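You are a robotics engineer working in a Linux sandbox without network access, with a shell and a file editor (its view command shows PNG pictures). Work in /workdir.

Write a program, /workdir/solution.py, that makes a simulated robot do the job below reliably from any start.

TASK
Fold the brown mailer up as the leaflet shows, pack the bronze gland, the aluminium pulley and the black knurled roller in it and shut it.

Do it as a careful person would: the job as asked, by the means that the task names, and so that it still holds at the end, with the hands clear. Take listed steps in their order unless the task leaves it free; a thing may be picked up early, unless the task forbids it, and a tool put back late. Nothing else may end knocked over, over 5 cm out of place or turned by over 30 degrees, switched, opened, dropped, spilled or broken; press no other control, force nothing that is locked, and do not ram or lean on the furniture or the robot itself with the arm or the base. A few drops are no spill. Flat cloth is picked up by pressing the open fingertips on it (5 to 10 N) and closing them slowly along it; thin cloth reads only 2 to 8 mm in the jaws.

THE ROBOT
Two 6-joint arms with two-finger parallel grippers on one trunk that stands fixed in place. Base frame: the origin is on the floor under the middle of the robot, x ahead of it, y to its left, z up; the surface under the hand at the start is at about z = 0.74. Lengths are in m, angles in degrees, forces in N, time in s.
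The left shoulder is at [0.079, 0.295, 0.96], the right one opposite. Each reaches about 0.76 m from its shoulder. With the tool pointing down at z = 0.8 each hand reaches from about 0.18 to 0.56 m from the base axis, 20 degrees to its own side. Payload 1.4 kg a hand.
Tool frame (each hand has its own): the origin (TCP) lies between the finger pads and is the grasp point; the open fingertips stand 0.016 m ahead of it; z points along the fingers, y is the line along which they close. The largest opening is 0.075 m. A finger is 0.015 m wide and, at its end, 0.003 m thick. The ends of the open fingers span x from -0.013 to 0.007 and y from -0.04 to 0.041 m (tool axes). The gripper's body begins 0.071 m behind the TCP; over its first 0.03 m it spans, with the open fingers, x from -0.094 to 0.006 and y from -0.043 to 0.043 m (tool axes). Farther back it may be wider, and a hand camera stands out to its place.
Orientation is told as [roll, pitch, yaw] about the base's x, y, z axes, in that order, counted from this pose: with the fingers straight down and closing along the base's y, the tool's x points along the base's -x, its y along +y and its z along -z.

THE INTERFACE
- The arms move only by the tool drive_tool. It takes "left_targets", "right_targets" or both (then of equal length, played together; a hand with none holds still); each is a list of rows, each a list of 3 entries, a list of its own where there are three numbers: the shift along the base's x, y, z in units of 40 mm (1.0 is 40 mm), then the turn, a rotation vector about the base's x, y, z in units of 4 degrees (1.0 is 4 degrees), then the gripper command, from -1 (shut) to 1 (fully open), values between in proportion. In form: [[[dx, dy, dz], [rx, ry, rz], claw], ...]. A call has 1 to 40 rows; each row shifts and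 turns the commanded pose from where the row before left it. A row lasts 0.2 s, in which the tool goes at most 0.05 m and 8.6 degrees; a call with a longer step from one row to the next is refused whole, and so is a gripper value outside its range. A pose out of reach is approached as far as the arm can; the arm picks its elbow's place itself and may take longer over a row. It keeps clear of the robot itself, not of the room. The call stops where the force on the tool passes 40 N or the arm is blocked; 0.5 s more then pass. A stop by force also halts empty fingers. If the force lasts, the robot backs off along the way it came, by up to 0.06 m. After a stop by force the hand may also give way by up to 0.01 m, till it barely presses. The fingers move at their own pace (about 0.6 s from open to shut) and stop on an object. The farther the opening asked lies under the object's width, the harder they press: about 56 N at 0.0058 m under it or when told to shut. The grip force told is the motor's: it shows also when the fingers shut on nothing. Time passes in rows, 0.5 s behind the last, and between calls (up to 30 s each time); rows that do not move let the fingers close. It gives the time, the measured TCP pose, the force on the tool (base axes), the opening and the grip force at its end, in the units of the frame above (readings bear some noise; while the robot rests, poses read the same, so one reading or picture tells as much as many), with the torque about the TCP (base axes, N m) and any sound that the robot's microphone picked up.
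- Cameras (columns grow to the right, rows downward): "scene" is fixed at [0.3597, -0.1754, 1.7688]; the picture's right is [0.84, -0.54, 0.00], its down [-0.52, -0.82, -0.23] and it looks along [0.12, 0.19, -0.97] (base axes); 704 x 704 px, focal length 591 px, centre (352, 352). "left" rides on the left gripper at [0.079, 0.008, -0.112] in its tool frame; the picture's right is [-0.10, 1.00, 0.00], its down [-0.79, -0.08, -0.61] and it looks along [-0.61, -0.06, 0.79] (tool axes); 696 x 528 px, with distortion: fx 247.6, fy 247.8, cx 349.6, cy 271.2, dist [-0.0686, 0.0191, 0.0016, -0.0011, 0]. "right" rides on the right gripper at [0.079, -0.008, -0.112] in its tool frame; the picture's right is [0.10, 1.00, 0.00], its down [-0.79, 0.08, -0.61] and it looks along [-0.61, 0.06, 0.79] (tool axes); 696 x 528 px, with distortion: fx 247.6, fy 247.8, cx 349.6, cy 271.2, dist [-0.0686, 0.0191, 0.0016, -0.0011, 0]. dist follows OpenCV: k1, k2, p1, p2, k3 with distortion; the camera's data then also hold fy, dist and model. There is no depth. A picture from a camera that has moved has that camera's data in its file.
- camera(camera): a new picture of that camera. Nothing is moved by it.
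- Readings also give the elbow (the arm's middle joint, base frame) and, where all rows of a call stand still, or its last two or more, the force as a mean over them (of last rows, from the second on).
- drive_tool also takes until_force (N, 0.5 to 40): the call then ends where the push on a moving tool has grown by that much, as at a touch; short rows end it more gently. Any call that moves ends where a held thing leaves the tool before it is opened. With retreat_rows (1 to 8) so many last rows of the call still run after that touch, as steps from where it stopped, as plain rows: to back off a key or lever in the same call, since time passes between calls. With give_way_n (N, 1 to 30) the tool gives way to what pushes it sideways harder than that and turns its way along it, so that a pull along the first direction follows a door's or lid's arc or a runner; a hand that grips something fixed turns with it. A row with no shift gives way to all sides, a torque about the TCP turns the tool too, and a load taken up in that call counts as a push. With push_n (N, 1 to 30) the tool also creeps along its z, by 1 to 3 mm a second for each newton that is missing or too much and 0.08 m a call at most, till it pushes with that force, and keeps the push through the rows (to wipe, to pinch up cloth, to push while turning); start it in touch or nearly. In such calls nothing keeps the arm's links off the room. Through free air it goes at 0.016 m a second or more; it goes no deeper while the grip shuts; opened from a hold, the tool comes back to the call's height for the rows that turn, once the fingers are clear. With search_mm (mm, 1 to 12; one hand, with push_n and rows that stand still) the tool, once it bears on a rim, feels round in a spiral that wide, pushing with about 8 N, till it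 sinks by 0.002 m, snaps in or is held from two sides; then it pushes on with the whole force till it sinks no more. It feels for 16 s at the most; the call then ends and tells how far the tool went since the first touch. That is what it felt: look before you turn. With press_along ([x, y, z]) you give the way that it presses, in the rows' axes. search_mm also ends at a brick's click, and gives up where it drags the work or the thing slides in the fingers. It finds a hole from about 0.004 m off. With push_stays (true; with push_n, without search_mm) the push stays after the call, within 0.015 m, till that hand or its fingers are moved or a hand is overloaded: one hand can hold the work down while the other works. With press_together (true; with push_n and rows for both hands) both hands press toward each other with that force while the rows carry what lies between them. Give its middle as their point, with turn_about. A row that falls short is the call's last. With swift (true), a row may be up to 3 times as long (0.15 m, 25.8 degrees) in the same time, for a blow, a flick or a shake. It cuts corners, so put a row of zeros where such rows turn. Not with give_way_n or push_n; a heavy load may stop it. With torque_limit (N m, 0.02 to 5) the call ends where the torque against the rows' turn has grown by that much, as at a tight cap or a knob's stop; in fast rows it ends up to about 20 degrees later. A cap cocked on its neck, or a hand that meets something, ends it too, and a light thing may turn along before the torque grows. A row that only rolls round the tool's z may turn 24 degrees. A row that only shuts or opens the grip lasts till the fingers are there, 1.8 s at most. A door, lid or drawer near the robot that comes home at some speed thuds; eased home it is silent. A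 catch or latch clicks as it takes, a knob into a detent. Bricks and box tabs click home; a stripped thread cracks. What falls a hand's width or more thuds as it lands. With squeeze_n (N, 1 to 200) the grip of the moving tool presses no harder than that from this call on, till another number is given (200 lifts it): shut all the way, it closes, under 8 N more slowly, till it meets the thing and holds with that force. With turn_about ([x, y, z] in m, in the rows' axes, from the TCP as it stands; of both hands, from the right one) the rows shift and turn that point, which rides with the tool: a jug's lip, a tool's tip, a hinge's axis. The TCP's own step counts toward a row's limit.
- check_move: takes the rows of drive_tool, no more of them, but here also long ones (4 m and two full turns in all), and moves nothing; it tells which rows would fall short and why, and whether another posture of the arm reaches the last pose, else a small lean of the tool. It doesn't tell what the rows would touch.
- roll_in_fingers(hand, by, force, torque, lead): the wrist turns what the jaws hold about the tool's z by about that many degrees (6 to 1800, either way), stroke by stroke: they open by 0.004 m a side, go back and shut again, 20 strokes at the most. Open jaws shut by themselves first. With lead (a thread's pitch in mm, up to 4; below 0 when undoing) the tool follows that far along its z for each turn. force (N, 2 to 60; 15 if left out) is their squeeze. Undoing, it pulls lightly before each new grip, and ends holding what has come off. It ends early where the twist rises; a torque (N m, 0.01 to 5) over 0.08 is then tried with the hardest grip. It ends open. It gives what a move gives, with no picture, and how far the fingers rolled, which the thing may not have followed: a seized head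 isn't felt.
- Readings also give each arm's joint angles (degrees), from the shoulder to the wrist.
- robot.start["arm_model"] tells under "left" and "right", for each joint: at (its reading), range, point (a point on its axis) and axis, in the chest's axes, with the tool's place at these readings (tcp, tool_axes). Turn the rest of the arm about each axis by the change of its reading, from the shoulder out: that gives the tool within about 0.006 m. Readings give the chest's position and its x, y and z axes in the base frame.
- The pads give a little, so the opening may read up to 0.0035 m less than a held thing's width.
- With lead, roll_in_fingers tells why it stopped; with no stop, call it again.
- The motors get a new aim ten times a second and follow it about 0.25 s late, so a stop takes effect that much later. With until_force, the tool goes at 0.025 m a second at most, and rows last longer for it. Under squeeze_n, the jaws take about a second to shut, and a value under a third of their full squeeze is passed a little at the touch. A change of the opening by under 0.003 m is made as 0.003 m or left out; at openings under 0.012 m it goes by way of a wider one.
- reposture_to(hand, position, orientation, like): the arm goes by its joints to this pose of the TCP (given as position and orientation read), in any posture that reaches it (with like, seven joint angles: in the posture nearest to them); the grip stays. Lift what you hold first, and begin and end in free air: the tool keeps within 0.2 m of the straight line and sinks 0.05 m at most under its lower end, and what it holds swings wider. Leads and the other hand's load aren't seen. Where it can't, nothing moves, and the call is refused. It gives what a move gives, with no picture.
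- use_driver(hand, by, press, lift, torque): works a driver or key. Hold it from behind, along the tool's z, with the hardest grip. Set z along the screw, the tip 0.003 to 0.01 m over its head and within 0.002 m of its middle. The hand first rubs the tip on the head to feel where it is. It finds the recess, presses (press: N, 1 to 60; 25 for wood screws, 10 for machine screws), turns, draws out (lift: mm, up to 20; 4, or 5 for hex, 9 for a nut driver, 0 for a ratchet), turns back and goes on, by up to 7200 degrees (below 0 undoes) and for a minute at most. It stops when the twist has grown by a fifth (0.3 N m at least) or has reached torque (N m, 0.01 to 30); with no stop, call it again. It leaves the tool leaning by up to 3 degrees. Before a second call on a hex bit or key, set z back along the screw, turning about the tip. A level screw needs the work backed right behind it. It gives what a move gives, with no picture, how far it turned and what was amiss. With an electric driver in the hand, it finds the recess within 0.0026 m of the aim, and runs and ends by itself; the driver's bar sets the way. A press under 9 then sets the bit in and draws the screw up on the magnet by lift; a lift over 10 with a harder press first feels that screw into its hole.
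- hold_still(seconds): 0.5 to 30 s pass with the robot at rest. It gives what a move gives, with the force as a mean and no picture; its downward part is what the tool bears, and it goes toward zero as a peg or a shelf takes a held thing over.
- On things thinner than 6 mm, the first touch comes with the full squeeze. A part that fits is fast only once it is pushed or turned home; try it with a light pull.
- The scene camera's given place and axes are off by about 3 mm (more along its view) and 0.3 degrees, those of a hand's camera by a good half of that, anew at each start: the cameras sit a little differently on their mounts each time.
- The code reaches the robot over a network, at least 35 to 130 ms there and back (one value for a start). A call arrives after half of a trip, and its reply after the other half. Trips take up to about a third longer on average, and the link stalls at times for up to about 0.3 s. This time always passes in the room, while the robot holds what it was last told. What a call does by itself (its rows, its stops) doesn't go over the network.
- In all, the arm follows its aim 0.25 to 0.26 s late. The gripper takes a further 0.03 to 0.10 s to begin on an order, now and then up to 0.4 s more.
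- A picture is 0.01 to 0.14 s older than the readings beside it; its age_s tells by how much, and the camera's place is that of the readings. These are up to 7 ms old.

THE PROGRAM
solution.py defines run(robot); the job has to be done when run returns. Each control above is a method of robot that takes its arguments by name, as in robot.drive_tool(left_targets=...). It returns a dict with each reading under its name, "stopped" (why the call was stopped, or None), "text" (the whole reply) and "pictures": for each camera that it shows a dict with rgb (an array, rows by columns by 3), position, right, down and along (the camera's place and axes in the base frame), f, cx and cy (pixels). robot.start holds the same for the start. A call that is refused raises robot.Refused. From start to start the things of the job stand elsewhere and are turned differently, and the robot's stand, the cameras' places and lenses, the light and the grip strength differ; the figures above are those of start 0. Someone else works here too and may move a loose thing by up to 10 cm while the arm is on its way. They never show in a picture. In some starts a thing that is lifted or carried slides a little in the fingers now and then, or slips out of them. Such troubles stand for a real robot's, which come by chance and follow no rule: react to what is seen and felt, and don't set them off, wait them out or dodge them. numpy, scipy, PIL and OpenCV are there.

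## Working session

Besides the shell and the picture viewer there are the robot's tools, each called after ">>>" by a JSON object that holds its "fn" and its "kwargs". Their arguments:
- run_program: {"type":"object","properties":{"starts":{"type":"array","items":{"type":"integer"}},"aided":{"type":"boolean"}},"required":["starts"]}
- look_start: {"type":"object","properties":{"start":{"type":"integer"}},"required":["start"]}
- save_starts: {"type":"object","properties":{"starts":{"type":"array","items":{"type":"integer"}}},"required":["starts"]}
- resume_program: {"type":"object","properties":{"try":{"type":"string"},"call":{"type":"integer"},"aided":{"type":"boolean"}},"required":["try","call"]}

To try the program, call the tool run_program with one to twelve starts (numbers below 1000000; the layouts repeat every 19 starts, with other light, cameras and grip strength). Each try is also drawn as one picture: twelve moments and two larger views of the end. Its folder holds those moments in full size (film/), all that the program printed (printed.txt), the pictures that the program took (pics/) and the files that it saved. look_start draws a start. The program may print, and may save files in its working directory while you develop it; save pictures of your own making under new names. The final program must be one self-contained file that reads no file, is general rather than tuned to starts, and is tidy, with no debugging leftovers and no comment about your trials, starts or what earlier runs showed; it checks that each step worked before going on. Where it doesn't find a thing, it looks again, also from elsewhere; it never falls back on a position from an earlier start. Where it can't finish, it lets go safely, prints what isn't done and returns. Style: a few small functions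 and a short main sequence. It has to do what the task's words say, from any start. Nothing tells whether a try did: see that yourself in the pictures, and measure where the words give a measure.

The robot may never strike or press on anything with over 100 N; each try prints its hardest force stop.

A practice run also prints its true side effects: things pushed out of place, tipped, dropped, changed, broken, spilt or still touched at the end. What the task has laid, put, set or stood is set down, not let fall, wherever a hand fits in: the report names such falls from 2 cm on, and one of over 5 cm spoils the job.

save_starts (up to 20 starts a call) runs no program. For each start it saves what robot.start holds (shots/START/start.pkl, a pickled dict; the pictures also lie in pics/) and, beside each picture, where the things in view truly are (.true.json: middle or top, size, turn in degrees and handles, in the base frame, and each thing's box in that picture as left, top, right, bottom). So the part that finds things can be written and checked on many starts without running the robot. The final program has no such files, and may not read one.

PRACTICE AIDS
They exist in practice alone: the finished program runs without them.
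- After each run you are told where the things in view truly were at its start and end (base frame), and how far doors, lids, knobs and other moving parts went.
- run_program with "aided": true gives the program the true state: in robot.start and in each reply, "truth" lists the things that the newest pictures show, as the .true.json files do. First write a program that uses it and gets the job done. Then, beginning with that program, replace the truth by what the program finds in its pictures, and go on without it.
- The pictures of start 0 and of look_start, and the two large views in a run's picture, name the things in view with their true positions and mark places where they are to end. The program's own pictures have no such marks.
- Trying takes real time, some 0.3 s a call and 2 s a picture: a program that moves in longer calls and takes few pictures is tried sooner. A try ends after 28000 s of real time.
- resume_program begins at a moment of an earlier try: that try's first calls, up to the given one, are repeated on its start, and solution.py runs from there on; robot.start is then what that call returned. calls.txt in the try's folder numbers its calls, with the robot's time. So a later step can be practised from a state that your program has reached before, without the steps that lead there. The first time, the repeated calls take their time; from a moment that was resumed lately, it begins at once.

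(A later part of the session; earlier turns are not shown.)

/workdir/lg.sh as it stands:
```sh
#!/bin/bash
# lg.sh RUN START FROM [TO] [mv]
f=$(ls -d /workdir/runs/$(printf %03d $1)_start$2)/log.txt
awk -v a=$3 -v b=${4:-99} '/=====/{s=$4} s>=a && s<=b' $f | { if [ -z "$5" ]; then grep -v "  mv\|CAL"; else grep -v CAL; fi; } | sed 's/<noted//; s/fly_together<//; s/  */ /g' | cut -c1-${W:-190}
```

```bash
cd /workdir && cat src/e_prepare.py
```

```text
# ---------------------------------------------------------------- getting ready

STATION = {"x": 392.0, "y": 0.0, "yaw": -90.0}
TABLE_TOP = grid(np.arange(200, 880, 5.0), np.arange(-570, 571, 5.0)).reshape(-1, 3)
PARKING_Y = 440.0
PRESS_SPOTS = np.array([(side * x, y, 0) for side in SIDES for x, y in (
    (210, -28), (210, 28), (131, -32), (131, 32), (120, 85), (120, -85), (112, 175), (50, 255), (60, 200), (60, 145), (60, 88), (60, 0), (60, -90))])


def from_shoulder(side, points):
    return np.asarray(points)[..., :2] - (60, -300 * side)


def reaching(side, point, tilt):
    """Tool axes over a point of the table, with the fingers tilted away from the shoulder."""
    x, y = from_shoulder(side, point)
    return turn("z", np.degrees(np.arctan2(y, x))) @ turn("y", -tilt) @ TOOL_DOWN


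def stand_aside(rig, x=250, y=430, tilt=0):
    aims = {side: [Aim(vec(x, -side * y, 200), reaching(side, (x, -side * y), tilt))] for side in SIDES}
    rig.fly_together(aims, 40, TABLE)


def stand_by(rig, sides=SIDES):
    """Hands to where they are clear of the mailer and their cameras see it."""
    rig.fly_together({side: [Aim(vec(side * 235, -20, 160), lean(side, 30, 15))] for side in sides}, 35, frame_of(STATION))


def find_blank(rig):
    for x, y in ((250, 430), (380, 480)):
        stand_aside(rig, x, y)
        view = rig.view()
        view.slack = np.repeat((4, 0.3), 3)
        mailer = search_place(view, flat_mailer(420), 260, range(0, 360, 6), 8)
        mailer, _ = refine([view], mailer, {"x": 50, "y": 50, "yaw": 20}, (10, 6, 4, 3, 2.5))
        if agreement([view], mailer)[1] > 0.62:
            rig.mailer, rig.scene = mailer, view.pose
            rig.feet = find_parts([view], TABLE_TOP)
            rig.room = Room(view, mailer, rig.feet.values())
            return
    raise Failed("the flat mailer is not to be seen")


def sight_blank(rig, side):
    """Learn from a hand's picture of the flat mailer where its camera truly is."""
    arm, view = rig.arms[side], rig.view(side)
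    if len(arm.sightings) < 3:
        seeming = search_place(view, rig.mailer, 44, range(-9, 10, 3), 4)
        view.pose = frame_of(rig.mailer) @ np.linalg.inv(frame_of(seeming)) @ view.pose
    view.slack = np.repeat((12, 3), 3)
    _, information = refine([view], rig.mailer, {}, (20, 14, 9, 6, 4, 3, 2.5))
    score, share = agreement([view], rig.mailer)
    if share > 0.65 and score > 30:
        arm.calibrate(view.reported, view.pose, information[-6:, -6:])


def calibrate(rig):
    """Show the flat mailer to both hands' cameras from postures like those of the job."""
    for arm in rig.arms.values():
        arm.sightings = []
    before = rig.look(sides=())
    for x, y, z, *attitude in ((150, 0, 160, 0, 0, 0), (130, 110, 110, 10, 25, 35), (140, -50, 100, 35, 0, 90), (140, -20, 90, 5, -12, 90),
                               (110, 40, 130, 62, 0, 90), (120, 20, 100, 0, 42, 0), (170, -10, 90, 55, 5, 0), (110, 150, 100, 55, 0, 0, 15)):
        rig.fly_together({side: [Aim(vec(side * x, y, z), lean(side, *attitude))] for side in SIDES}, 35, frame_of(STATION))
        for side in SIDES:
            sight_blank(rig, side)
    stand_by(rig)
    after = rig.look(sides=())
    require(length(difference(frame_of(before), frame_of(after))) < 2.5, "the mailer moved while it was measured")
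    require(all(len(arm.sightings) >= 5 for arm in rig.arms.values()), "a hand's camera does not make out the mailer")


# ---------------------------------------------------------------- handling the parts

def is_found(rig, part):
    """Is a part's place known? One that is lost is looked for all round the mailer, from more and more places."""
    x, y, _ = place(np.linalg.inv(frame_of(rig.mailer)), TABLE_TOP).T
    for posture in ((250, 430, 0), (330, 230, 5), (470, 400, 25), (500, 240, 30)):
        if part not in rig.feet:
            stand_aside(rig, *posture)
            rig.feet.update(find_parts([rig.view(), rig.view(LEFT), rig.view(RIGHT)], TABLE_TOP[(abs(x) > 115) | (abs(y) > 70)]))
    return part in rig.feet


def whereabouts(rig, part):
    require(is_found(rig, part), f"the {part.name} is not to be seen")
    return rig.feet[part]


def see_again(rig, part, side, reach):
    """Look near where a part was, and note where it is now or that it is lost."""
    found = find_parts([rig.view(), rig.view(side)], grid_around(rig.feet.pop(part), reach, 4))
    if part in found:
        rig.feet[part] = found[part]
    return part in found


def side_of(foot):
    return LEFT if foot[1] > 0 else RIGHT


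def tilt_for(foot):
    return interp(length(from_shoulder(side_of(foot), foot)), (380, 500, 600, 700), (0, 22, 37, 52))


def grip_at(side, foot, tilt):
    axes = reaching(side, foot, tilt)
    return Aim(vec(*(foot[:2] + 6 * axes[:2, 2]), foot[2] - TABLE_Z + 2), axes)


def holds(rig, side, part):
    return abs(rig.arms[side].opening + 2 - 2 * part.radius) < 7


def draw_in(rig, part):
    """Take a far part between the very ends of the fingers and drag it nearer."""
    foot, side = rig.feet[part], side_of(rig.feet[part])
    outward = np.append(from_shoulder(side, foot), 0)
    grip = Aim(foot - up(TABLE_Z - 7) - unit(outward) * max(-3, length(outward) - 712), reaching(side, foot, 54))
    nearer = grip.by(*(-80 * unit(outward)))
    rig.move(side, nearer.by(0, 0, 12), grip, grip, pace=12, frame=TABLE)
    rig.jaws(side, 0, 25)
    rig.move(side, nearer, frame=TABLE)
    rig.jaws(side, FULL_OPENING)
    rig.feet[part] = foot - 80 * unit(outward)


def pick_up(rig, part, wanted_tilt):
    """Take a part off the table. Returns the hand's side, its tilt, and where the part's foot is in the hand."""
    for _ in range(6):
        foot = whereabouts(rig, part)
        side, tilt = side_of(foot), max(tilt_for(foot), min(wanted_tilt, interp(foot[0], (290, 382), (0, 38))))
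        above = grip_at(side, foot, tilt).back(interp(tilt, (25, 45), (25, 110))).opened(FULL_OPENING)
        rig.fly(side, above.by(0, 0, 70), above.by(0, 0, 35), frame=TABLE)
        if not see_again(rig, part, side, 130) or length(rig.feet[part] - foot) > 20:
            continue
        if length(from_shoulder(side, foot)) > 670:
            draw_in(rig, part)
            continue
        grip = grip_at(side, rig.feet[part], tilt)
        rig.settle(side, grip.by(0, 0, 22), TABLE)
        rig.move(side, grip, grip.pushing(0, 0, -3.5), pace=4, frame=TABLE)
        rig.jaws(side, 0, 55)
        if holds(rig, side, part):
            foot_in_hand = place(np.linalg.inv(rig.arms[side].tip()), rig.feet[part]) * (1, 0, 1)
            rig.move(side, grip.by(0, 0, 30), pace=15, frame=TABLE)
            return side, tilt, foot_in_hand
        rig.jaws(side, FULL_OPENING)
    raise Failed(f"the {part.name} cannot be picked up")


def parking_spot(rig, part, side):
    others = [foot for other, foot in rig.feet.items() if other != part]
    spots = [vec(x, -side * PARKING_Y, TABLE_Z) for x in (392, 475, 558)]
    return max(spots, key=lambda spot: min([length(spot - foot) for foot in others] + [76]))


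def set_aside(rig, part, side, tilt):
    """Set a part that a hand holds down at the side."""
    rig.feet[part] = parking_spot(rig, part, side)
    grip = grip_at(side, rig.feet[part], tilt)
    rig.move(side, grip.by(0, 0, 30), pace=25, frame=TABLE)
    if holds(rig, side, part):
        rig.move(side, grip.pushing(0, 0, -1), pace=4, frame=TABLE)
    rig.jaws(side, FULL_OPENING)
    rig.fly(side, grip.by(0, 0, 40), grip.by(0, 0, 100), frame=TABLE)
    see_again(rig, part, side, 40)


def park(rig, part):
    """Get a part out of the mailer's way and within easy reach."""
    for _ in range(4):
        foot = whereabouts(rig, part)
        if abs(foot[1]) > PARKING_Y - 35 and foot[0] > 375 and tilt_for(foot) < 30:
            return
        side, tilt, _ = pick_up(rig, part, tilt_for(parking_spot(rig, part, side_of(foot))))
        set_aside(rig, part, side, tilt)
    raise Failed(f"the {part.name} cannot be put aside")


# ---------------------------------------------------------------- moving the mailer

def way_to(rig, goal):
    """The shift and turn that take the mailer to a goal, as far as the room allows."""
    goal, now = rig.room.fitted({**rig.mailer, **goal}), rig.mailer
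    return vec(goal["x"] - now["x"], goal["y"] - now["y"], wrap(goal["yaw"] - now["yaw"]))


def arrived(way, distance=12, angle=4):
    return length(way[:2]) < distance and abs(way[2]) < angle


def frames_along(rig, way):
    stages = [{name: rig.mailer[name] + share * change for name, change in zip(("x", "y", "yaw"), way)}
              for share in np.linspace(0, 1, 2 + int(abs(way[2]) / 12))[1:]]
    return [frame_of(rig.mailer)] + [frame_of(rig.room.fitted({**rig.mailer, **stage})) for stage in stages]


def expect_at(rig, frame):
    rig.mailer = {**rig.mailer, "x": frame[0, 3], "y": frame[1, 3], "yaw": np.degrees(np.arctan2(frame[1, 0], frame[0, 0]))}


def pressing_paths(rig, frames, press):
    """For each hand the path of the best spot to press on while the mailer goes through some frames, if there is one.

    The card lags behind the fingers, so they need room on it to creep ahead.
    """
    creeps = 0.35 * (place(np.linalg.inv(frames[0]) @ frames[-1], PRESS_SPOTS) - PRESS_SPOTS)
    roomy = [depth_in_card(x, y) > -1 for x, y, _ in PRESS_SPOTS + creeps]
    tracks = np.array([place(frame, PRESS_SPOTS) for frame in frames]).swapaxes(0, 1)[roomy] - up(TABLE_Z - 2)
    reach = {side: np.linalg.norm(from_shoulder(side, tracks), axis=2) for side in SIDES}
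    usable = {side: np.flatnonzero(((tracks[..., 0] > max(255, rig.room.near_edge + 20)) & (abs(reach[side] - 395) < 165)).all(1))
              for side in SIDES}
    pairs = [(np.linalg.norm(tracks[i, 0] - tracks[j, 0]) - 2 * max(reach[LEFT][i].max(), reach[RIGHT][j].max(), 480), i, j)
             for i in usable[LEFT] for j in usable[RIGHT] if (tracks[i, :, 1] - tracks[j, :, 1]).min() > 120]
    paths = {}
    for side, spot in zip(SIDES, max(pairs, default=())[1:]):
        axes = [turn("z", STATION["yaw"]) @ lean(side, 20, back, 90) for back in interp(reach[side][spot], (400, 560), (0, 24))]
        paths[side] = [Aim(*aim).pushing(0, 0, -press) for aim in zip(tracks[spot], axes)]
    return paths


def stroke(rig, way, press=9.0):
    """Slide the flat mailer along a way, or a part of it, under one fingertip of each hand."""
    for share in ((1, 1, 1), (1, 1, 0.6), (0.6, 0.6, 0.3), (0.5, 0.5, 0)):
        frames = frames_along(rig, way * share)
        paths = pressing_paths(rig, frames, press)
        if paths:
            break
    require(paths, "the hands cannot reach the mailer")
    rig.fly_together({side: [path[0].pushing(0, 0, 0).by(0, 0, z).opened(0) for z in (60, 7)] for side, path in paths.items()}, 40, TABLE)
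    rig.together({side: [path[0]] * 2 for side, path in paths.items()}, 10, TABLE)
    rig.together({side: [b.pushing(*(b.force + (0.35 * press + 1.5) * unit(b.point - a.point))) for a, b in zip(path, path[1:])]
                  for side, path in paths.items()}, 15, TABLE)
    rig.fly_together({side: [path[-1]] + [path[-1].pushing(0, 0, 0).by(0, 0, z) for z in (2, 70)] for side, path in paths.items()}, 25, TABLE)
    expect_at(rig, frames[-1])
    rig.look(drift=22)


def working_side(rig):
    """The side that the lid points to while the front wall is folded."""
    return RIGHT if abs(wrap(rig.mailer["yaw"] + 180)) < 90 else LEFT


def slide_sideways(rig):
    """Turn the flat mailer so that its front wall faces one of the hands."""
    stand_by(rig)
    rig.look()
    side = working_side(rig)
    for _ in range(9):
        way = way_to(rig, {"x": STATION["x"], "y": -45.0 * side, "yaw": -90.0 - 72 * side})
        if arrived(way):
            return
        stroke(rig, vec(*(way[:2] * min(1.1, 130 / length(way[:2]))), np.clip(1.15 * way[2], -42, 42)))
    raise Failed("the mailer does not slide to its place")
```

```bash
cd /workdir && W=150 ./lg.sh 99 38 14 14 mv | sed -n 14,60p; echo; W=200 ./lg.sh 97 21 15 17; echo;  W=200 ./lg.sh 97 31 15 17
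```

```text
[435 t616] LOOK lift_side_wall<close_side [399.6 -1.5 -90.5] [-2.4 -3.5 0.5] sh0.90 F=89 B=90 Fl=21 lo=84 lt=3(6) li=8(6) lbe=102 lfe=95 rt=80(88) ri=
[436 t619] mv move<roll_side_wall l [-101. 2. 116.] e[-1.9 -0.4 -1.6] 
[437 t622] mv move<roll_side_wall l [-66. 8.9 78. ] e[ 0.3 -7.7 -5.1] F[ 1. 0. -4.] a[-3.2 -2.2 -1.9] 
[438 t625] mv move<roll_side_wall l [-53. 23.4 32. ] e[ 3.9 -4.1 -0.2] F[ 2. 0. -2.] a[-2.5 -3. -1.6] 
[439 t626] jaws l 34 -> 34.2 2.1 
[440 t628] mv move<roll_side_wall l [-82. -26.1 75.8] e[-2.8 -2.9 -0.6] 
[441 t629] jaws l 21 -> 23.6 27.5 
[442 t630] mv move<roll_side_wall l [-88.5 -26.1 75.8] e[-1.1 -2.2 -0.6] 
[443 t632] jaws l 0 -> 18.0 22.1 
[444 t632] mv move<seat_side_wall l [-94. -26.1 74.8] e[-0.6 -1.2 0.5] 
[445 t634] jaws l 14 -> 14.4 0.0 
[446 t635] jaws l 8.4 -> 9.0 24.4 
[447 t638] mv move<seat_side_wall l [-94. -26.1 69.8] e[-2.9 -1.5 3.4] F[ 0. 0. -12.] a[-2.2 -1.4 -1.6] 
[448 t639] mv move<seat_side_wall l [-94. -26.1 69.8] e[-4. -3.4 0.9] F[ 0. 0. -20.] a[-1.6 -1.1 -1.7] 
[449 t640] mv move<seat_side_wall l [-94. -26.1 69.8] e[-5.3 -5.3 -3.4] F[ 0. 0. -25.] a[-1.9 -0.2 -1.7] 
[450 t643] mv move<seat_side_wall l [-94. -26.1 75.8] e[-1.9 -0.7 -1.7] 
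[451 t644] jaws l 20 -> 19.8 0.1 
[452 t646] jaws l 0 -> 8.8 37.5 
[453 t647] mv move<seat_side_wall l [-94. -26.1 74.8] e[-2.7 -1.6 -1.7] 
[454 t648] jaws l 14 -> 14.0 0.1 
[455 t650] !! heard: click, click 
[455 t650] jaws l 9.4 -> 12.6 2.8 
[456 t653] mv move<seat_side_wall l [-94. -26.1 69.8] e[-4.8 -4.9 -3.2] F[ 0. 0. -12.] a[-3.3 -1.7 -1.5] 
[457 t654] mv move<leave_side_wall l [-94. -26.1 74.8] e[-3.8 -4. -6.7] 
[458 t656] jaws l 50 -> 50.2 0.0 
[459 t657] mv fly l [-94. -46.1 147.8] e[-4.8 -0.8 -3.6] 
[460 t658] mv move<leave_side_wall r [ 94. -26.1 74.8] e[ 1.6 -0.2 -4.8] 
[461 t660] jaws r 50 -> 49.8 0.0 
[462 t661] mv fly r [ 94. -46.1 147.8] e[ 2.2 2.1 -5.3] 
[463 t663] mv stand_by l [-235. -20. 160.] e[-0.4 -3.2 -1. ] r [235. -20. 160.] e[-0.2 1.6 -2.5] 
[467 t664] LOOK close_side [400.7 -1.6 -90.5] [-1.3 -3.6 0.5] sh0.90 F=88 B=91 Fl=19 lo=88(90) lt=80(86) li=100(94) lbe=90 lfe=90 rt=80(87) ri=99(92) 
[467 t664] END 

[436 t640] ===== 15 pack the bronze gland 
[440 t645] PARTS see_again<pick_up bronz [388. 444.] e[2. 0.] alumi [472. 437.] e[ 5. -2.] 
[444 t653] jaws l 0 -> 52.8 52.9 
[453 t667] jaws l 61 -> 60.8 0.1 
[460 t674] LOOK seen_inside<pack [404.2 -0.6 -90.7] [ 6.2 -2.6 0.3] sh0.94 F=89 B=90 Fl=18 lw=-6 rt=80(90) ri=99(90) 
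[460 t674] PARTS seen_inside<pack bronz [414.5 26.3] e[ 3.5 -2.7] 
[473 t692] LOOK seen_inside<pack [404.4 1.7 -90.7] [ 6.4 -2.3 0.3] sh0.93 F=89 B=90 Fl=18 lw=-7(-5) rt=80(90) ri=99(90) rw=-3(-1) 
[473 t692] PARTS seen_inside<pack bronz [414.8 37.5] e[ 3.8 -5.5] 
[483 t707] LOOK seen_inside<pack [404.6 4.8 -90.8] [ 5.6 -3.2 0.2] sh0.92 F=88 B=90 Fl=18 lw=-7(-5) rt=80(90) ri=99(90) 
[483 t707] PARTS seen_inside<pack alumi [419.3 59.6] e[ -47.7 -379.4] 
[486 t711] PARTS seen_inside<pack alumi [418.4 60.6] e[ -48.6 -378.4] 
[487 t714] ===== 16 pack the aluminium pulley 
[491 t717] PARTS see_again<pick_up alumi [469. 439.] e[2. 0.] 
[496 t726] jaws l 0 -> 48.9 53.0 
[502 t738] jaws l 57 -> 56.9 0.0 
[509 t745] LOOK seen_inside<pack [404.8 5.2 -90.8] [ 5.8 -2.8 0.2] sh0.94 F=89 B=90 Fl=19 lw=-7(-5) rt=80(90) ri=99(90) 
[509 t745] PARTS seen_inside<pack alumi [418.5 -17. ] e[ 6.5 -3. ] bronz [418.5 61. ] e[ 4.5 -2. ] 
[520 t762] LOOK seen_inside<pack [404.8 4.8 -90.8] [ 5.8 -2.2 0.2] sh0.93 F=89 B=90 Fl=19 lw=-7(-5) rt=80(90) ri=99(90) 
[520 t762] PARTS seen_inside<pack alumi [420.2 -41.5] e[ 6.2 -3.5] bronz [418.6 60.6] e[ 4.6 -2.4] 
[520 t762] ===== 17 pack the black knurled roller 
[524 t767] PARTS see_again<pick_up black [ 393. -443.] e[ 7. -5.] 
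[530 t775] jaws r 0 -> 41.1 53.2 
[539 t789] jaws r 49 -> 49.1 0.1 
[546 t796] LOOK seen_inside<pack [404.9 4.7 -90.8] [ 5.9 -2.3 0.2] sh0.93 F=89 B=90 Fl=19 lw=-7(-5) rt=80(90) ri=99(90) 
[546 t796] PARTS seen_inside<pack alumi [420.3 -41.5] e[ 6.3 -3.5] black [386.8 2. ] e[ 6.8 -4. ] bronz [418.7 60.5] e[ 4.7 -2.5] 

[457 t641] ===== 15 pack the bronze gland 
[461 t646] PARTS see_again<pick_up bronz [386. 443.] e[-7. -1.] alumi [479. 438.] e[ 1. -3.] 
[465 t653] jaws l 0 -> 52.8 58.8 
[474 t667] jaws l 61 -> 60.8 0.1 
[481 t673] LOOK seen_inside<pack [400.7 1.2 -89.4] [-0.3 -2.8 0.6] sh0.92 F=89 B=89 Fl=19 lw=-7 rt=80(90) ri=99(90) 
[481 t673] PARTS seen_inside<pack bronz [418.5 31.3] e[-1.5 -0.7] 
[491 t688] LOOK seen_inside<pack [400.7 2. -89.4] [-0.3 -3. 0.6] sh0.92 F=89 B=89 Fl=18 lw=-7 rt=80(90) ri=99(90) 
[491 t688] PARTS seen_inside<pack bronz [421.3 42.3] e[-0.7 -2.7] 
[491 t688] ===== 16 pack the aluminium pulley 
[495 t692] PARTS see_again<pick_up alumi [472. 440.] e[-6. -1.] 
[499 t700] jaws l 0 -> 49.0 58.8 
[505 t711] jaws l 57 -> 56.6 0.0 
[512 t718] LOOK seen_inside<pack [401.2 1.8 -89.4] [-0.8 -2.2 0.6] sh0.92 F=89 B=89 Fl=19 lw=-7 rt=80(90) ri=99(90) 
[512 t718] PARTS seen_inside<pack bronz [422.7 43. ] e[-0.3 -2. ] alumi [418.4 -16.1] e[-1.6 -1.1] 
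[524 t734] LOOK seen_inside<pack [401.6 0.7 -89.4] [-0.4 -2.3 0.6] sh0.92 F=89 B=89 Fl=18 lw=-7 rt=80(90) ri=99(90) 
[524 t734] PARTS seen_inside<pack alumi [420. -34.1] e[-2. -2.1] bronz [426.3 36.9] e[-1.7 -0.1] 
[524 t734] ===== 17 pack the black knurled roller 
[528 t738] PARTS see_again<pick_up black [ 385. -438.] e[-5. -6.] 
[532 t745] jaws r 0 -> 41.0 59.3 
[534 t748] !! stopped in row 7 (right hand): the held thing left the tool; the commanded pose is now the measured one 
[534 t748] STOP ('left_position', [0.3707, 0.247, 0.9055]) ('left_ft_force', [-0.9, 0.2, 0.1]) ('left_opening', 0.0) ('left_joint angles', [-5.4, 13.4, 0.0, 110.9, 47.7, 58.9, -6.4]) ('right_position'
[542 t759] jaws r 49 -> 49.4 0.1 
[549 t766] LOOK seen_inside<pack [401.9 2.2 -89.5] [-1.1 -2.8 0.5] sh0.92 F=89 B=89 Fl=18 lw=-7 rt=80(90) ri=99(90) 
[549 t766] PARTS seen_inside<pack alumi [421.2 -32.7] e[-1.8 -1.7] bronz [425.5 37.4] e[-2.5 -1.6] 
[552 t770] PARTS seen_inside<pack alumi [422.2 -33.7] e[-0.8 -2.7] bronz [427.5 36.4] e[-0.5 -2.6] 
[558 t775] PARTS is_found<pack black [ 375. -356.] e[ 0. -2.] 
[562 t781] PARTS see_again<pick_up black [ 370. -358.] e[-5. -4.] 
[566 t788] jaws r 0 -> 41.0 59.1 
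[574 t800] jaws r 49 -> 49.0 0.1 
[581 t807] LOOK seen_inside<pack [402. 2.2 -89.6] [-1. -2.8 0.4] sh0.92 F=89 B=90 Fl=18 lw=-7 rt=80(90) ri=99(90) 
[581 t807] PARTS seen_inside<pack bronz [425.8 37.3] e[-2.2 -1.7] alumi [422.3 -32.7] e[-0.7 -1.7] black [387.1 0.1] e[-0.9 -2.9] 
```

```bash
cd /workdir && cat build.sh && cat src/a_geometry.py src/c_arms.py src/d_rig.py
```

```text
#!/bin/bash
# build.sh            -> clean solution.py ; build.sh dev [extra files] -> with dev hook
cd /workdir; F="src/a_geometry.py src/b_vision.py src/b2_room.py src/c_arms.py src/d_rig.py src/e_prepare.py src/f_fold.py src/g_shut.py src/h_main.py"
if [ "$1" = dev ]; then shift; cat $F src/z_dev.py "$@" > solution.py; else cat $F > solution.py; fi; python3 -m py_compile solution.py
"""Fold the brown mailer, pack the three parts in it and shut it.

Lengths are in mm, angles in degrees and forces in N. The mailer's frame has its origin on the table
under the middle of the floor, X along its length, Y toward the lid and Z up. A side is LEFT or RIGHT,
of the robot and of the mailer alike.
"""
import re
from collections import namedtuple
from contextlib import suppress

import cv2
import numpy as np
from numpy import interp
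from scipy import ndimage
from scipy.optimize import least_squares
from scipy.spatial import ConvexHull
from scipy.spatial.transform import Rotation

LEFT, RIGHT = -1, 1
SIDES = {LEFT: "left", RIGHT: "right"}
TABLE_Z = 740.0
CARD = 3.0
TIP = 16.0
TOOL_DOWN = np.diag([-1.0, 1.0, -1.0])


class Failed(Exception):
    """A step did not work and could not be put right."""


def require(condition, trouble):
    if not condition:
        raise Failed(trouble)


# ---------------------------------------------------------------- geometry

def vec(*numbers):
    return np.array(numbers, float)


def up(height):
    return vec(0, 0, height)


def unit(vectors):
    return vectors / (np.linalg.norm(vectors, axis=-1, keepdims=True) + 1e-9)


def length(vector):
    return float(np.linalg.norm(vector))


def wrap(angle):
    return (angle + 180) % 360 - 180


def turn(axis, degrees=1.0):
    axis = np.eye(3)["xyz".index(axis)] if isinstance(axis, str) else np.asarray(axis, float)
    return cv2.Rodrigues(np.radians(axis * degrees))[0]


def turn_between(start, end):
    return Rotation.from_matrix(end[:3, :3] @ start[:3, :3].T).as_rotvec(degrees=True)


def pose(position=(0, 0, 0), axes=np.eye(3)):
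    matrix = np.eye(4)
    matrix[:3, :3], matrix[:3, 3] = axes, position
    return matrix


def on_table(x, y, yaw=0.0):
    return pose((x, y, TABLE_Z), turn("z", yaw))


def place(matrix, points):
    return np.asarray(points, float) @ matrix[:3, :3].T + matrix[:3, 3]


def about(point, axes):
    return pose(np.asarray(point, float) - axes @ np.asarray(point, float), axes)


def nudged(matrix, change):
    """A pose shifted by change[:3] and turned in place by the rotation vector change[3:]."""
    return pose(matrix[:3, 3] + change[:3], turn(change[3:]) @ matrix[:3, :3])


def difference(start, end):
    return np.r_[end[:3, 3] - start[:3, 3], turn_between(start, end)]


def solid(corners, margin=0.0):
    """The convex hull of some points as twelve planes."""
    planes = np.unique(ConvexHull(corners).equations.round(3) + 0.0, axis=0) - [0, 0, 0, margin]
    return np.resize(planes, (12, 4))


def meets(eye, points, solids, reach):
    """For each solid and point: does the ray from the eye, up to `reach` times as far as the point, meet it?"""
    height = (solids @ np.append(eye, 1))[..., None]
    slope = solids[..., :3] @ (points - eye).T + 1e-9
    crossing = -height / slope
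    enter = np.where(slope < 0, crossing, 0).max(1)
    leave = np.where(slope > 0, crossing, np.inf).min(1)
    return np.maximum(enter, 0) < np.minimum(leave, reach)


# ---------------------------------------------------------------- the mailer's shape

Panel = namedtuple("Panel", "parent hinge axis outline")


def die_cut():
    """The panels by name, with their creases and outlines as they lie flat."""
    def mirrored(*half):
        return list(half) + [(-x, y) for x, y in half[::-1]]

    panels = {
        "floor": Panel(None, (0, 0), (0, 0), mirrored((98.3, -54), (98.3, 54))),
        "front": Panel("floor", (0, -54), (-1, 0), mirrored((95, -120), (95, -54))),
        "back": Panel("floor", (0, 54), (1, 0), mirrored((95, 54), (95, 120))),
        "lid": Panel("back", (0, 120), (1, 0), mirrored((87, 120), (87, 224.5))),
        "flap": Panel("lid", (0, 224.5), (1, 0), mirrored((82.5, 224.5), (82.5, 264), (78, 277), (65, 284))),
    }
    ear = [(95, 57), (141, 57), (145, 61), (145, 102), (121, 116), (95, 118)]
    paired = {
        "outer": ("floor", [(98.3, -55), (164.3, -55), (164.3, 55), (98.3, 55)]),
        "top": ("outer", [(164.3, -51), (171, -51), (171, 51), (164.3, 51)]),
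        "inner": ("top", [(171, -51), (235.5, -48.3), (235.5, 48.3), (171, 51)]),
        "back ear": ("back", ear),
        "front ear": ("front", [(x, -y) for x, y in ear[::-1]]),
        "wing": ("lid", [(87, 122), (99, 124), (110, 129), (122, 138), (133, 151), (144, 167), (144, 198), (87, 218)]),
    }
    for side, word in SIDES.items():
        for name, (parent, outline) in paired.items():
            parent = f"{word} {parent}" if parent in paired else parent
            corners = [(side * x, y) for x, y in outline][::side]
            panels[f"{word} {name}"] = Panel(parent, (side * outline[0][0], 0), (0, -side), corners)
    return panels


def lineage(name):
    return [name] + lineage(PANELS[name].parent) if name else []


def depth_in_card(x, y):
    """How far a point of the flat mailer is inside a panel; less than zero if it is off the card."""
    return max(cv2.pointPolygonTest(np.float32(panel.outline), (x, y), True) for panel in PANELS.values())


def panel_edges(spacing=4.0):
    """Points along the panels' outlines: panel number, place, outward direction, and whether on a crease."""
    rows = []
    for number, panel in enumerate(PANELS.values()):
        ring = np.array(panel.outline, float)
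        for start, end in zip(ring, np.roll(ring, -1, 0)):
            outward = unit(end - start)[::-1] * [1, -1]
            count = max(1, int(np.linalg.norm(end - start) / spacing))
            for x, y in np.linspace(start, end, 2 * count + 1)[1::2]:
                crease = depth_in_card(*((x, y) + 0.5 * outward)) > 0
                thumb_notch, tab = abs(x) < 14 and y < -119, abs(x) > 235 and 16 < abs(y) < 41
                if not thumb_notch and not tab:
                    rows.append((number, x, y, 0, *outward, 0, crease))
    rows = np.array(rows)
    return rows[:, 0].astype(int), rows[:, 1:4], rows[:, 4:7], rows[:, 7] > 0


PANELS = die_cut()
CREASES = list(PANELS)[1:]
CARRIES = np.array([[crease in lineage(name) for crease in CREASES] for name in PANELS])
PANEL_SOLIDS = np.array([solid([(x, y, z * CARD / 2) for x, y in p.outline for z in (-1, 1)]) for p in PANELS.values()])
EDGE_PANEL, EDGE_POINT, EDGE_OUTWARD, EDGE_IS_CREASE = panel_edges()


def panel_poses(mailer):
    """The pose of each panel's flat coordinates. A mailer is a dict of x, y, yaw and its creases' angles."""
    poses = {None: frame_of(mailer) @ pose(up(CARD / 2))}
    for name, panel in PANELS.items():
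        poses[name] = poses[panel.parent] @ about((*panel.hinge, 0), turn((*panel.axis, 0), mailer.get(name, 0)))
    return np.array([poses[name] for name in PANELS])


def on_panel(name, point, *angles):
    """A point of a panel, given as it lies flat, with the creases from there to the floor at some angles."""
    for crease, angle in zip(lineage(name), angles):
        point = place(about((*PANELS[crease].hinge, 0), turn((*PANELS[crease].axis, 0), angle)), point)
    return point + up(CARD / 2)


def outline(mailer):
    poses = panel_poses(mailer)[EDGE_PANEL]
    return (poses[:, :3, :3] @ EDGE_POINT[..., None])[..., 0] + poses[:, :3, 3]


def frame_of(mailer):
    return on_table(mailer["x"], mailer["y"], mailer["yaw"])


def flat_mailer(x=0.0, y=0.0, yaw=0.0):
    return {"x": x, "y": y, "yaw": yaw, **dict.fromkeys(CREASES, 0.0)}


# ---------------------------------------------------------------- the arms

JOINTS = [0, 1, 3, 4, 5, 6]
JOINT_STIFFNESS = vec(80, 80, 80, 10, 10, 10)
ERROR_SPREAD = np.repeat([2.0, 10.0, 1.5, 0.2], [6, 3, 3, 3])
FULL_OPENING = 75.0
NOTHING = np.zeros(3)


class Aim(namedtuple("Aim", "point axes at force twist opening", defaults=(NOTHING, NOTHING, NOTHING, None))):
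    """The point `at` of the tool, counted from between the fingertips, goes to `point` and pushes there."""

    def by(self, *shift):
        return self._replace(point=self.point + vec(*shift))

    def back(self, distance):
        return self.by(*(-distance * self.axes[:, 2]))

    def pushing(self, *force):
        return self._replace(force=vec(*force))

    def opened(self, opening):
        return self._replace(opening=opening)

    def carried(self, motion):
        return self._replace(point=place(motion, self.point), axes=motion[:3, :3] @ self.axes)


def lean(side, out=0.0, back=0.0, yaw=0.0, swing=0.0):
    """Tool axes in the mailer's frame.

    The jaws close along X at yaw 0 and along Y at yaw 90. The hand then leans out to its side and back
    toward the robot, and swings its fingers round toward the lid.
    """
    return turn("z", -side * swing) @ turn("x", back) @ turn("y", side * out) @ turn("z", 90 + side * yaw) @ TOOL_DOWN


def block(xs, ys, zs):
    return [(x, y, z) for x in xs for y in ys for z in zs]


def link(start, end, radius):
    along = unit(end - start)
    across = unit(np.cross(along, (0.3, 0.5, 0.8)))
    corners = block((-radius, radius), (-radius, radius), (-radius, np.linalg.norm(end - start) + radius))
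    return solid(place(pose(start, np.c_[across, np.cross(along, across), along]), corners))


class Arm:
    """One arm: its readings, what it was last told, and how its readings differ from the truth."""

    def __init__(self, name, start):
        model = start["arm_model"][name]
        self.name = name
        self.pivots, self.axes, self.zero = (np.array(model[key])[JOINTS] for key in ("point", "axis", "at"))
        self.tool = pose(1000 * np.array(model["tcp"]), np.array(model["tool_axes"]).T) @ pose(up(TIP))
        self.chest = pose(1000 * np.array(start["chest position"]))
        self.errors, self.sightings, self.loaded = np.zeros(15), [], False
        self.sag, self.sag_known = np.zeros(6), False
        self.read(start)
        self.told, self.told_opening = self.reading, min(self.opening, FULL_OPENING)

    def read(self, reply):
        axes = Rotation.from_euler("xyz", reply[f"{self.name}_orientation"], degrees=True).as_matrix() @ TOOL_DOWN
        self.reading = pose(1000 * np.array(reply[f"{self.name}_position"]), axes) @ pose(up(TIP))
        self.angles = np.array(reply[f"{self.name}_joint angles"])[JOINTS]
        self.opening, self.grip = 1000 * reply[f"{self.name}_opening"], reply[f"{self.name}_grip_force"]

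    def chain(self, angles):
        """Points on the joints' axes, the axes, and the pose of the fingertips."""
        frame, pivots, axes = self.chest, [], []
        for pivot, axis, angle in zip(1000 * self.pivots, self.axes, angles - self.zero):
            pivots.append(place(frame, pivot))
            axes.append(frame[:3, :3] @ axis)
            frame = frame @ about(pivot, turn(axis, angle))
        return np.array(pivots), np.array(axes), frame @ self.tool

    def jacobian(self, angles):
        pivots, axes, tip = self.chain(angles)
        return np.r_[np.cross(np.radians(axes), tip[:3, 3] - pivots).T, axes.T], tip

    def solve(self, target, angles):
        for _ in range(20):
            slope, tip = self.jacobian(angles)
            miss = difference(tip, target)
            if np.abs(miss).max() < 0.2:
                break
            change = np.linalg.solve(slope.T @ slope + 1e-3 * np.eye(6), slope.T @ miss)
            angles = angles + change * min(1, 25 / np.abs(change).max())
        return angles

    def flexed(self, angles, change):
        return self.chain(angles + change)[2] @ np.linalg.inv(self.chain(angles)[2])

    def correction(self, angles, errors):
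        """From read to true poses. The errors are six joint offsets, the base's shift and the camera's mount."""
        return pose(errors[6:9]) @ self.flexed(angles, errors[:6])

    def tip(self):
        return self.correction(self.angles, self.errors) @ self.reading

    def camera(self, given, angles, errors):
        return self.correction(angles, errors) @ given @ nudged(np.eye(4), errors[9:])

    def calibrate(self, given, seen, information):
        """Fit the errors to all sightings so far: camera poses as they were given and as they were seen."""
        spread = np.linalg.inv(information + 1e-4 * np.eye(6)) + np.diag(np.repeat([0.4, 0.12], 3) ** 2)
        self.sightings.append((given, self.angles, seen, np.linalg.cholesky(np.linalg.inv(spread)).T))

        def misses(errors):
            each = [weight @ difference(self.camera(g, angles, errors), s) for g, angles, s, weight in self.sightings]
            return np.concatenate([miss / (1 + miss @ miss / 60) ** 0.25 for miss in each] + [errors / ERROR_SPREAD])

        self.errors = least_squares(misses, self.errors, x_scale=ERROR_SPREAD, ftol=1e-4).x

    def order(self, aim, frame, angles):
        """The pose to ask for so that the soft arm holds an aim, and its joint angles there."""
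        target = frame @ pose(aim.point, aim.axes) @ pose(-vec(*aim.at))
        angles = self.solve(target, angles)
        force, twist = frame[:3, :3] @ aim.force, frame[:3, :3] @ aim.twist
        slope = self.jacobian(angles)[0]
        moment = np.cross(target[:3, :3] @ vec(*aim.at), force) / 1000 + twist
        give = np.degrees((np.degrees(slope[:3].T @ force) / 1000 + slope[3:].T @ moment) / JOINT_STIFFNESS)
        read_angles = angles - self.errors[:6]
        wanted = np.linalg.inv(self.correction(read_angles, self.errors)) @ target
        return nudged(self.flexed(read_angles, give) @ wanted, self.sag), angles

    def solids(self, from_outside):
        """Rough shapes of the hand and, for other cameras than its own, of the arm."""
        gap = self.opening / 2
        parts = [block((-6, 6), (s * gap, s * (gap + 2)), [0]) + block((-90, 6), (s * gap, s * (gap + 30)), (-71, -87))
                 for s in SIDES]
        parts += [block((-95, 8), (-58, 58), (-84, -118)), block((-74, -14), (-30, 30), (-118, -216))]
        if from_outside:
            parts.append(block((-20, 100), (-14, 14), (-120, -150)))
        solids = [solid(place(self.tip(), part), 7 if from_outside else 3) for part in parts]
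        if from_outside:
            pivots, axes, _ = self.chain(self.angles)
            solids += [link(pivots[i], pivots[i + 1], 42) for i in (1, 2, 3)] + [link(pivots[4], pivots[4] + 15 * axes[4], 40)]
        return solids


# ---------------------------------------------------------------- the robot as a whole

TABLE = on_table(0, 0)
TIP_TO_TCP = pose(up(-TIP))
UNLIMITED = 200


def in_rows(start, keys, pace):
    """Keyframes cut into steps that one row can take. Each is a dict of side -> (pose, opening)."""
    rows = []
    for key in keys:
        steps = {side: difference(start[side] @ TIP_TO_TCP, goal @ TIP_TO_TCP) for side, (goal, _) in key.items()}
        count = 1 + int(max(max(length(step[:3]) / pace, length(step[3:]) / 8) for step in steps.values()))
        for share in np.arange(1, count + 1) / count:
            rows.append({side: (nudged(start[side] @ TIP_TO_TCP, share * steps[side]) @ pose(up(TIP)), key[side][1]) for side in key})
        start = {side: goal for side, (goal, _) in key.items()}
    return rows


class Rig:
    """The robot, with what is known of its arms and cameras, of the mailer, the parts and the room.

    Aims are in the mailer's frame unless another is given.
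    """

    def __init__(self, robot):
        self.robot = robot
        self.arms = {side: Arm(name, robot.start) for side, name in SIDES.items()}
        self.tables = {camera: table_colour(picture) for camera, picture in robot.start["pictures"].items()}
        self.scene = camera_pose(robot.start["pictures"]["scene"])
        self.mailer, self.views, self.room, self.feet = flat_mailer(), [], None, {}
        self.locked, self.clicks, self.swaying = set(), 0, False

    def call(self, control, **arguments):
        try:
            reply = getattr(self.robot, control)(**arguments)
        except self.robot.Refused as refusal:
            raise Failed(f"the robot refused a move: {refusal}")
        for arm in self.arms.values():
            arm.read(reply)
        self.clicks += reply["text"].count("click")
        self.swaying = control == "drive_tool"
        return reply

    def play(self, rows, **options):
        """Play rows of poses in one call, keeping track of the commands. Returns the row it ended in, if that was early."""
        before = {side: (arm.told, arm.reading) for side, arm in self.arms.items()}
        targets = {side: [] for side in rows[0]}
        for row in rows:
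            for side, (goal, opening) in row.items():
                arm = self.arms[side]
                step = difference(arm.told @ TIP_TO_TCP, goal @ TIP_TO_TCP).round(4)
                targets[side].append([list(step[:3] / 40), list(step[3:] / 4), float(2 * opening / FULL_OPENING - 1)])
                arm.told, arm.told_opening = goal, opening
        reply = self.call("drive_tool", **{f"{SIDES[side]}_targets": targets[side] for side in targets}, **options)
        if reply["stopped"]:
            for side, arm in self.arms.items():
                arm.told = arm.reading if length(difference(before[side][0], arm.told)) > 0.1 else before[side][1]
                arm.sag_known = False
            require("held thing left" in reply["stopped"], reply["stopped"])
            return int(re.search(r"row (\d+)", reply["stopped"])[1])
        short = re.search(r"(left|right) hand out of reach.*?row (\d+)", reply["text"])
        if short:
            for side, (goal, _) in rows[int(short[2]) - 1].items():
                arm = self.arms[side]
                arm.told = nudged(arm.reading, arm.sag) if arm.name == short[1] and not arm.loaded else goal
            return int(short[2])

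    def drive(self, rows, **options):
        """Drive along rows of poses. After a harmless stop or a row out of reach, the hands take up their way again."""
        held = {side: (arm.told, arm.told_opening) for side, arm in self.arms.items()}
        while rows:
            ended = self.play(rows[:40], **options)
            if not ended:
                rows = rows[40:]
            while ended:
                goal, rows = rows[min(ended, len(rows) - 1)], rows[ended + 1:]
                start = {side: arm.told for side, arm in self.arms.items()}
                ended = self.play(in_rows(start, [{**held, **goal}], 15)[:40]) and min(len(rows), 1)

    def together(self, paths, pace=10, frame=None, **options):
        """Move hands through lists of aims, in step. The pace is in mm a row."""
        keys = [{} for _ in range(max(map(len, paths.values())))]
        for side, aims in paths.items():
            arm = self.arms[side]
            angles, opening = arm.angles, arm.told_opening
            for number, key in enumerate(keys):
                aim = aims[min(number, len(aims) - 1)]
                goal, angles = arm.order(aim, frame_of(self.mailer) if frame is None else frame, angles)
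                opening = opening if aim.opening is None else aim.opening
                key[side], arm.loaded = (goal, opening), length(aim.force) > 3
        self.drive(in_rows({side: self.arms[side].told for side in paths}, keys, pace), **options)

    def move(self, side, *aims, **options):
        self.together({side: aims}, **options)

    def fly_together(self, paths, pace=30, frame=None, trust=0.15):
        """Move to places in free air, and learn how far the arms come to rest from their commands."""
        self.together(paths, pace, frame)
        for arm in (self.arms[side] for side in paths if trust):
            surprise = difference(arm.reading, arm.told) - arm.sag
            arm.sag += surprise * (trust if arm.sag_known and length(surprise) < 14 else 0.8)
            arm.sag_known = True

    def fly(self, side, *aims, **options):
        self.fly_together({side: aims}, **options)

    def settle(self, side, aim, frame=None, slack=6):
        """Come to rest exactly at a place in free air."""
        for _ in range(4):
            self.fly(side, aim, pace=15, frame=frame, trust=0.8)
            miss = self.here(side, aim.at, frame).point - aim.point
            if length(miss[:2]) < 1.2:
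                return
        require(length(miss) < slack, f"the {SIDES[side]} hand does not get to its place")

    def here(self, side, at=NOTHING, frame=None):
        """The aim that a hand holds now."""
        tip = np.linalg.inv(frame_of(self.mailer) if frame is None else frame) @ self.arms[side].tip()
        return Aim(place(tip, at), tip[:3, :3], at)

    def jaws(self, side, opening, squeeze=UNLIMITED):
        """Open or shut a hand where it stands. Returns the opening that it gets to."""
        self.drive([{side: (self.arms[side].told, opening)}] * 3, squeeze_n=squeeze)
        return self.arms[side].opening

    def wait(self, seconds):
        self.call("hold_still", seconds=seconds)

    def view(self, side=None):
        """A new picture from a hand's camera or, with no side, from the scene camera."""
        if self.swaying:
            self.wait(0.8)
        camera = SIDES.get(side, "scene")
        picture = self.robot.camera(camera=camera)["pictures"][camera]
        hiding = [shape for other, arm in self.arms.items() for shape in arm.solids(other != side)]
        if side is None:
            return View(picture, self.tables[camera], self.scene, (1, 0.05), hiding)
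        arm = self.arms[side]
        corrected = arm.camera(camera_pose(picture), arm.angles, arm.errors)
        return View(picture, self.tables[camera], corrected, (5, 1.5) if arm.loaded else (1, 0.3), hiding)

    def look(self, expected=None, doubt=12.0, drift=3.0, sides=SIDES):
        """Bring the mailer up to date. Creases that have moved are given with their likely angles. Returns it."""
        views, expected = [self.view()] + [self.view(side) for side in sides], expected or {}
        guess = {**self.mailer, **expected}
        spreads = {name: 0.01 if name in self.locked else doubt if name in expected else 2.0 for name in CREASES}
        for reach in (drift, 16.0, 55.0):
            for view in views:
                view.pose = view.given
            found = fit_mailer(views, guess, {**spreads, "x": reach, "y": reach, "yaw": 1 + reach / 4})
            if agreement(views, found)[1] > 0.62:
                self.mailer, self.views = found, views
                return found
        raise Failed("the mailer does not look as it should")
```

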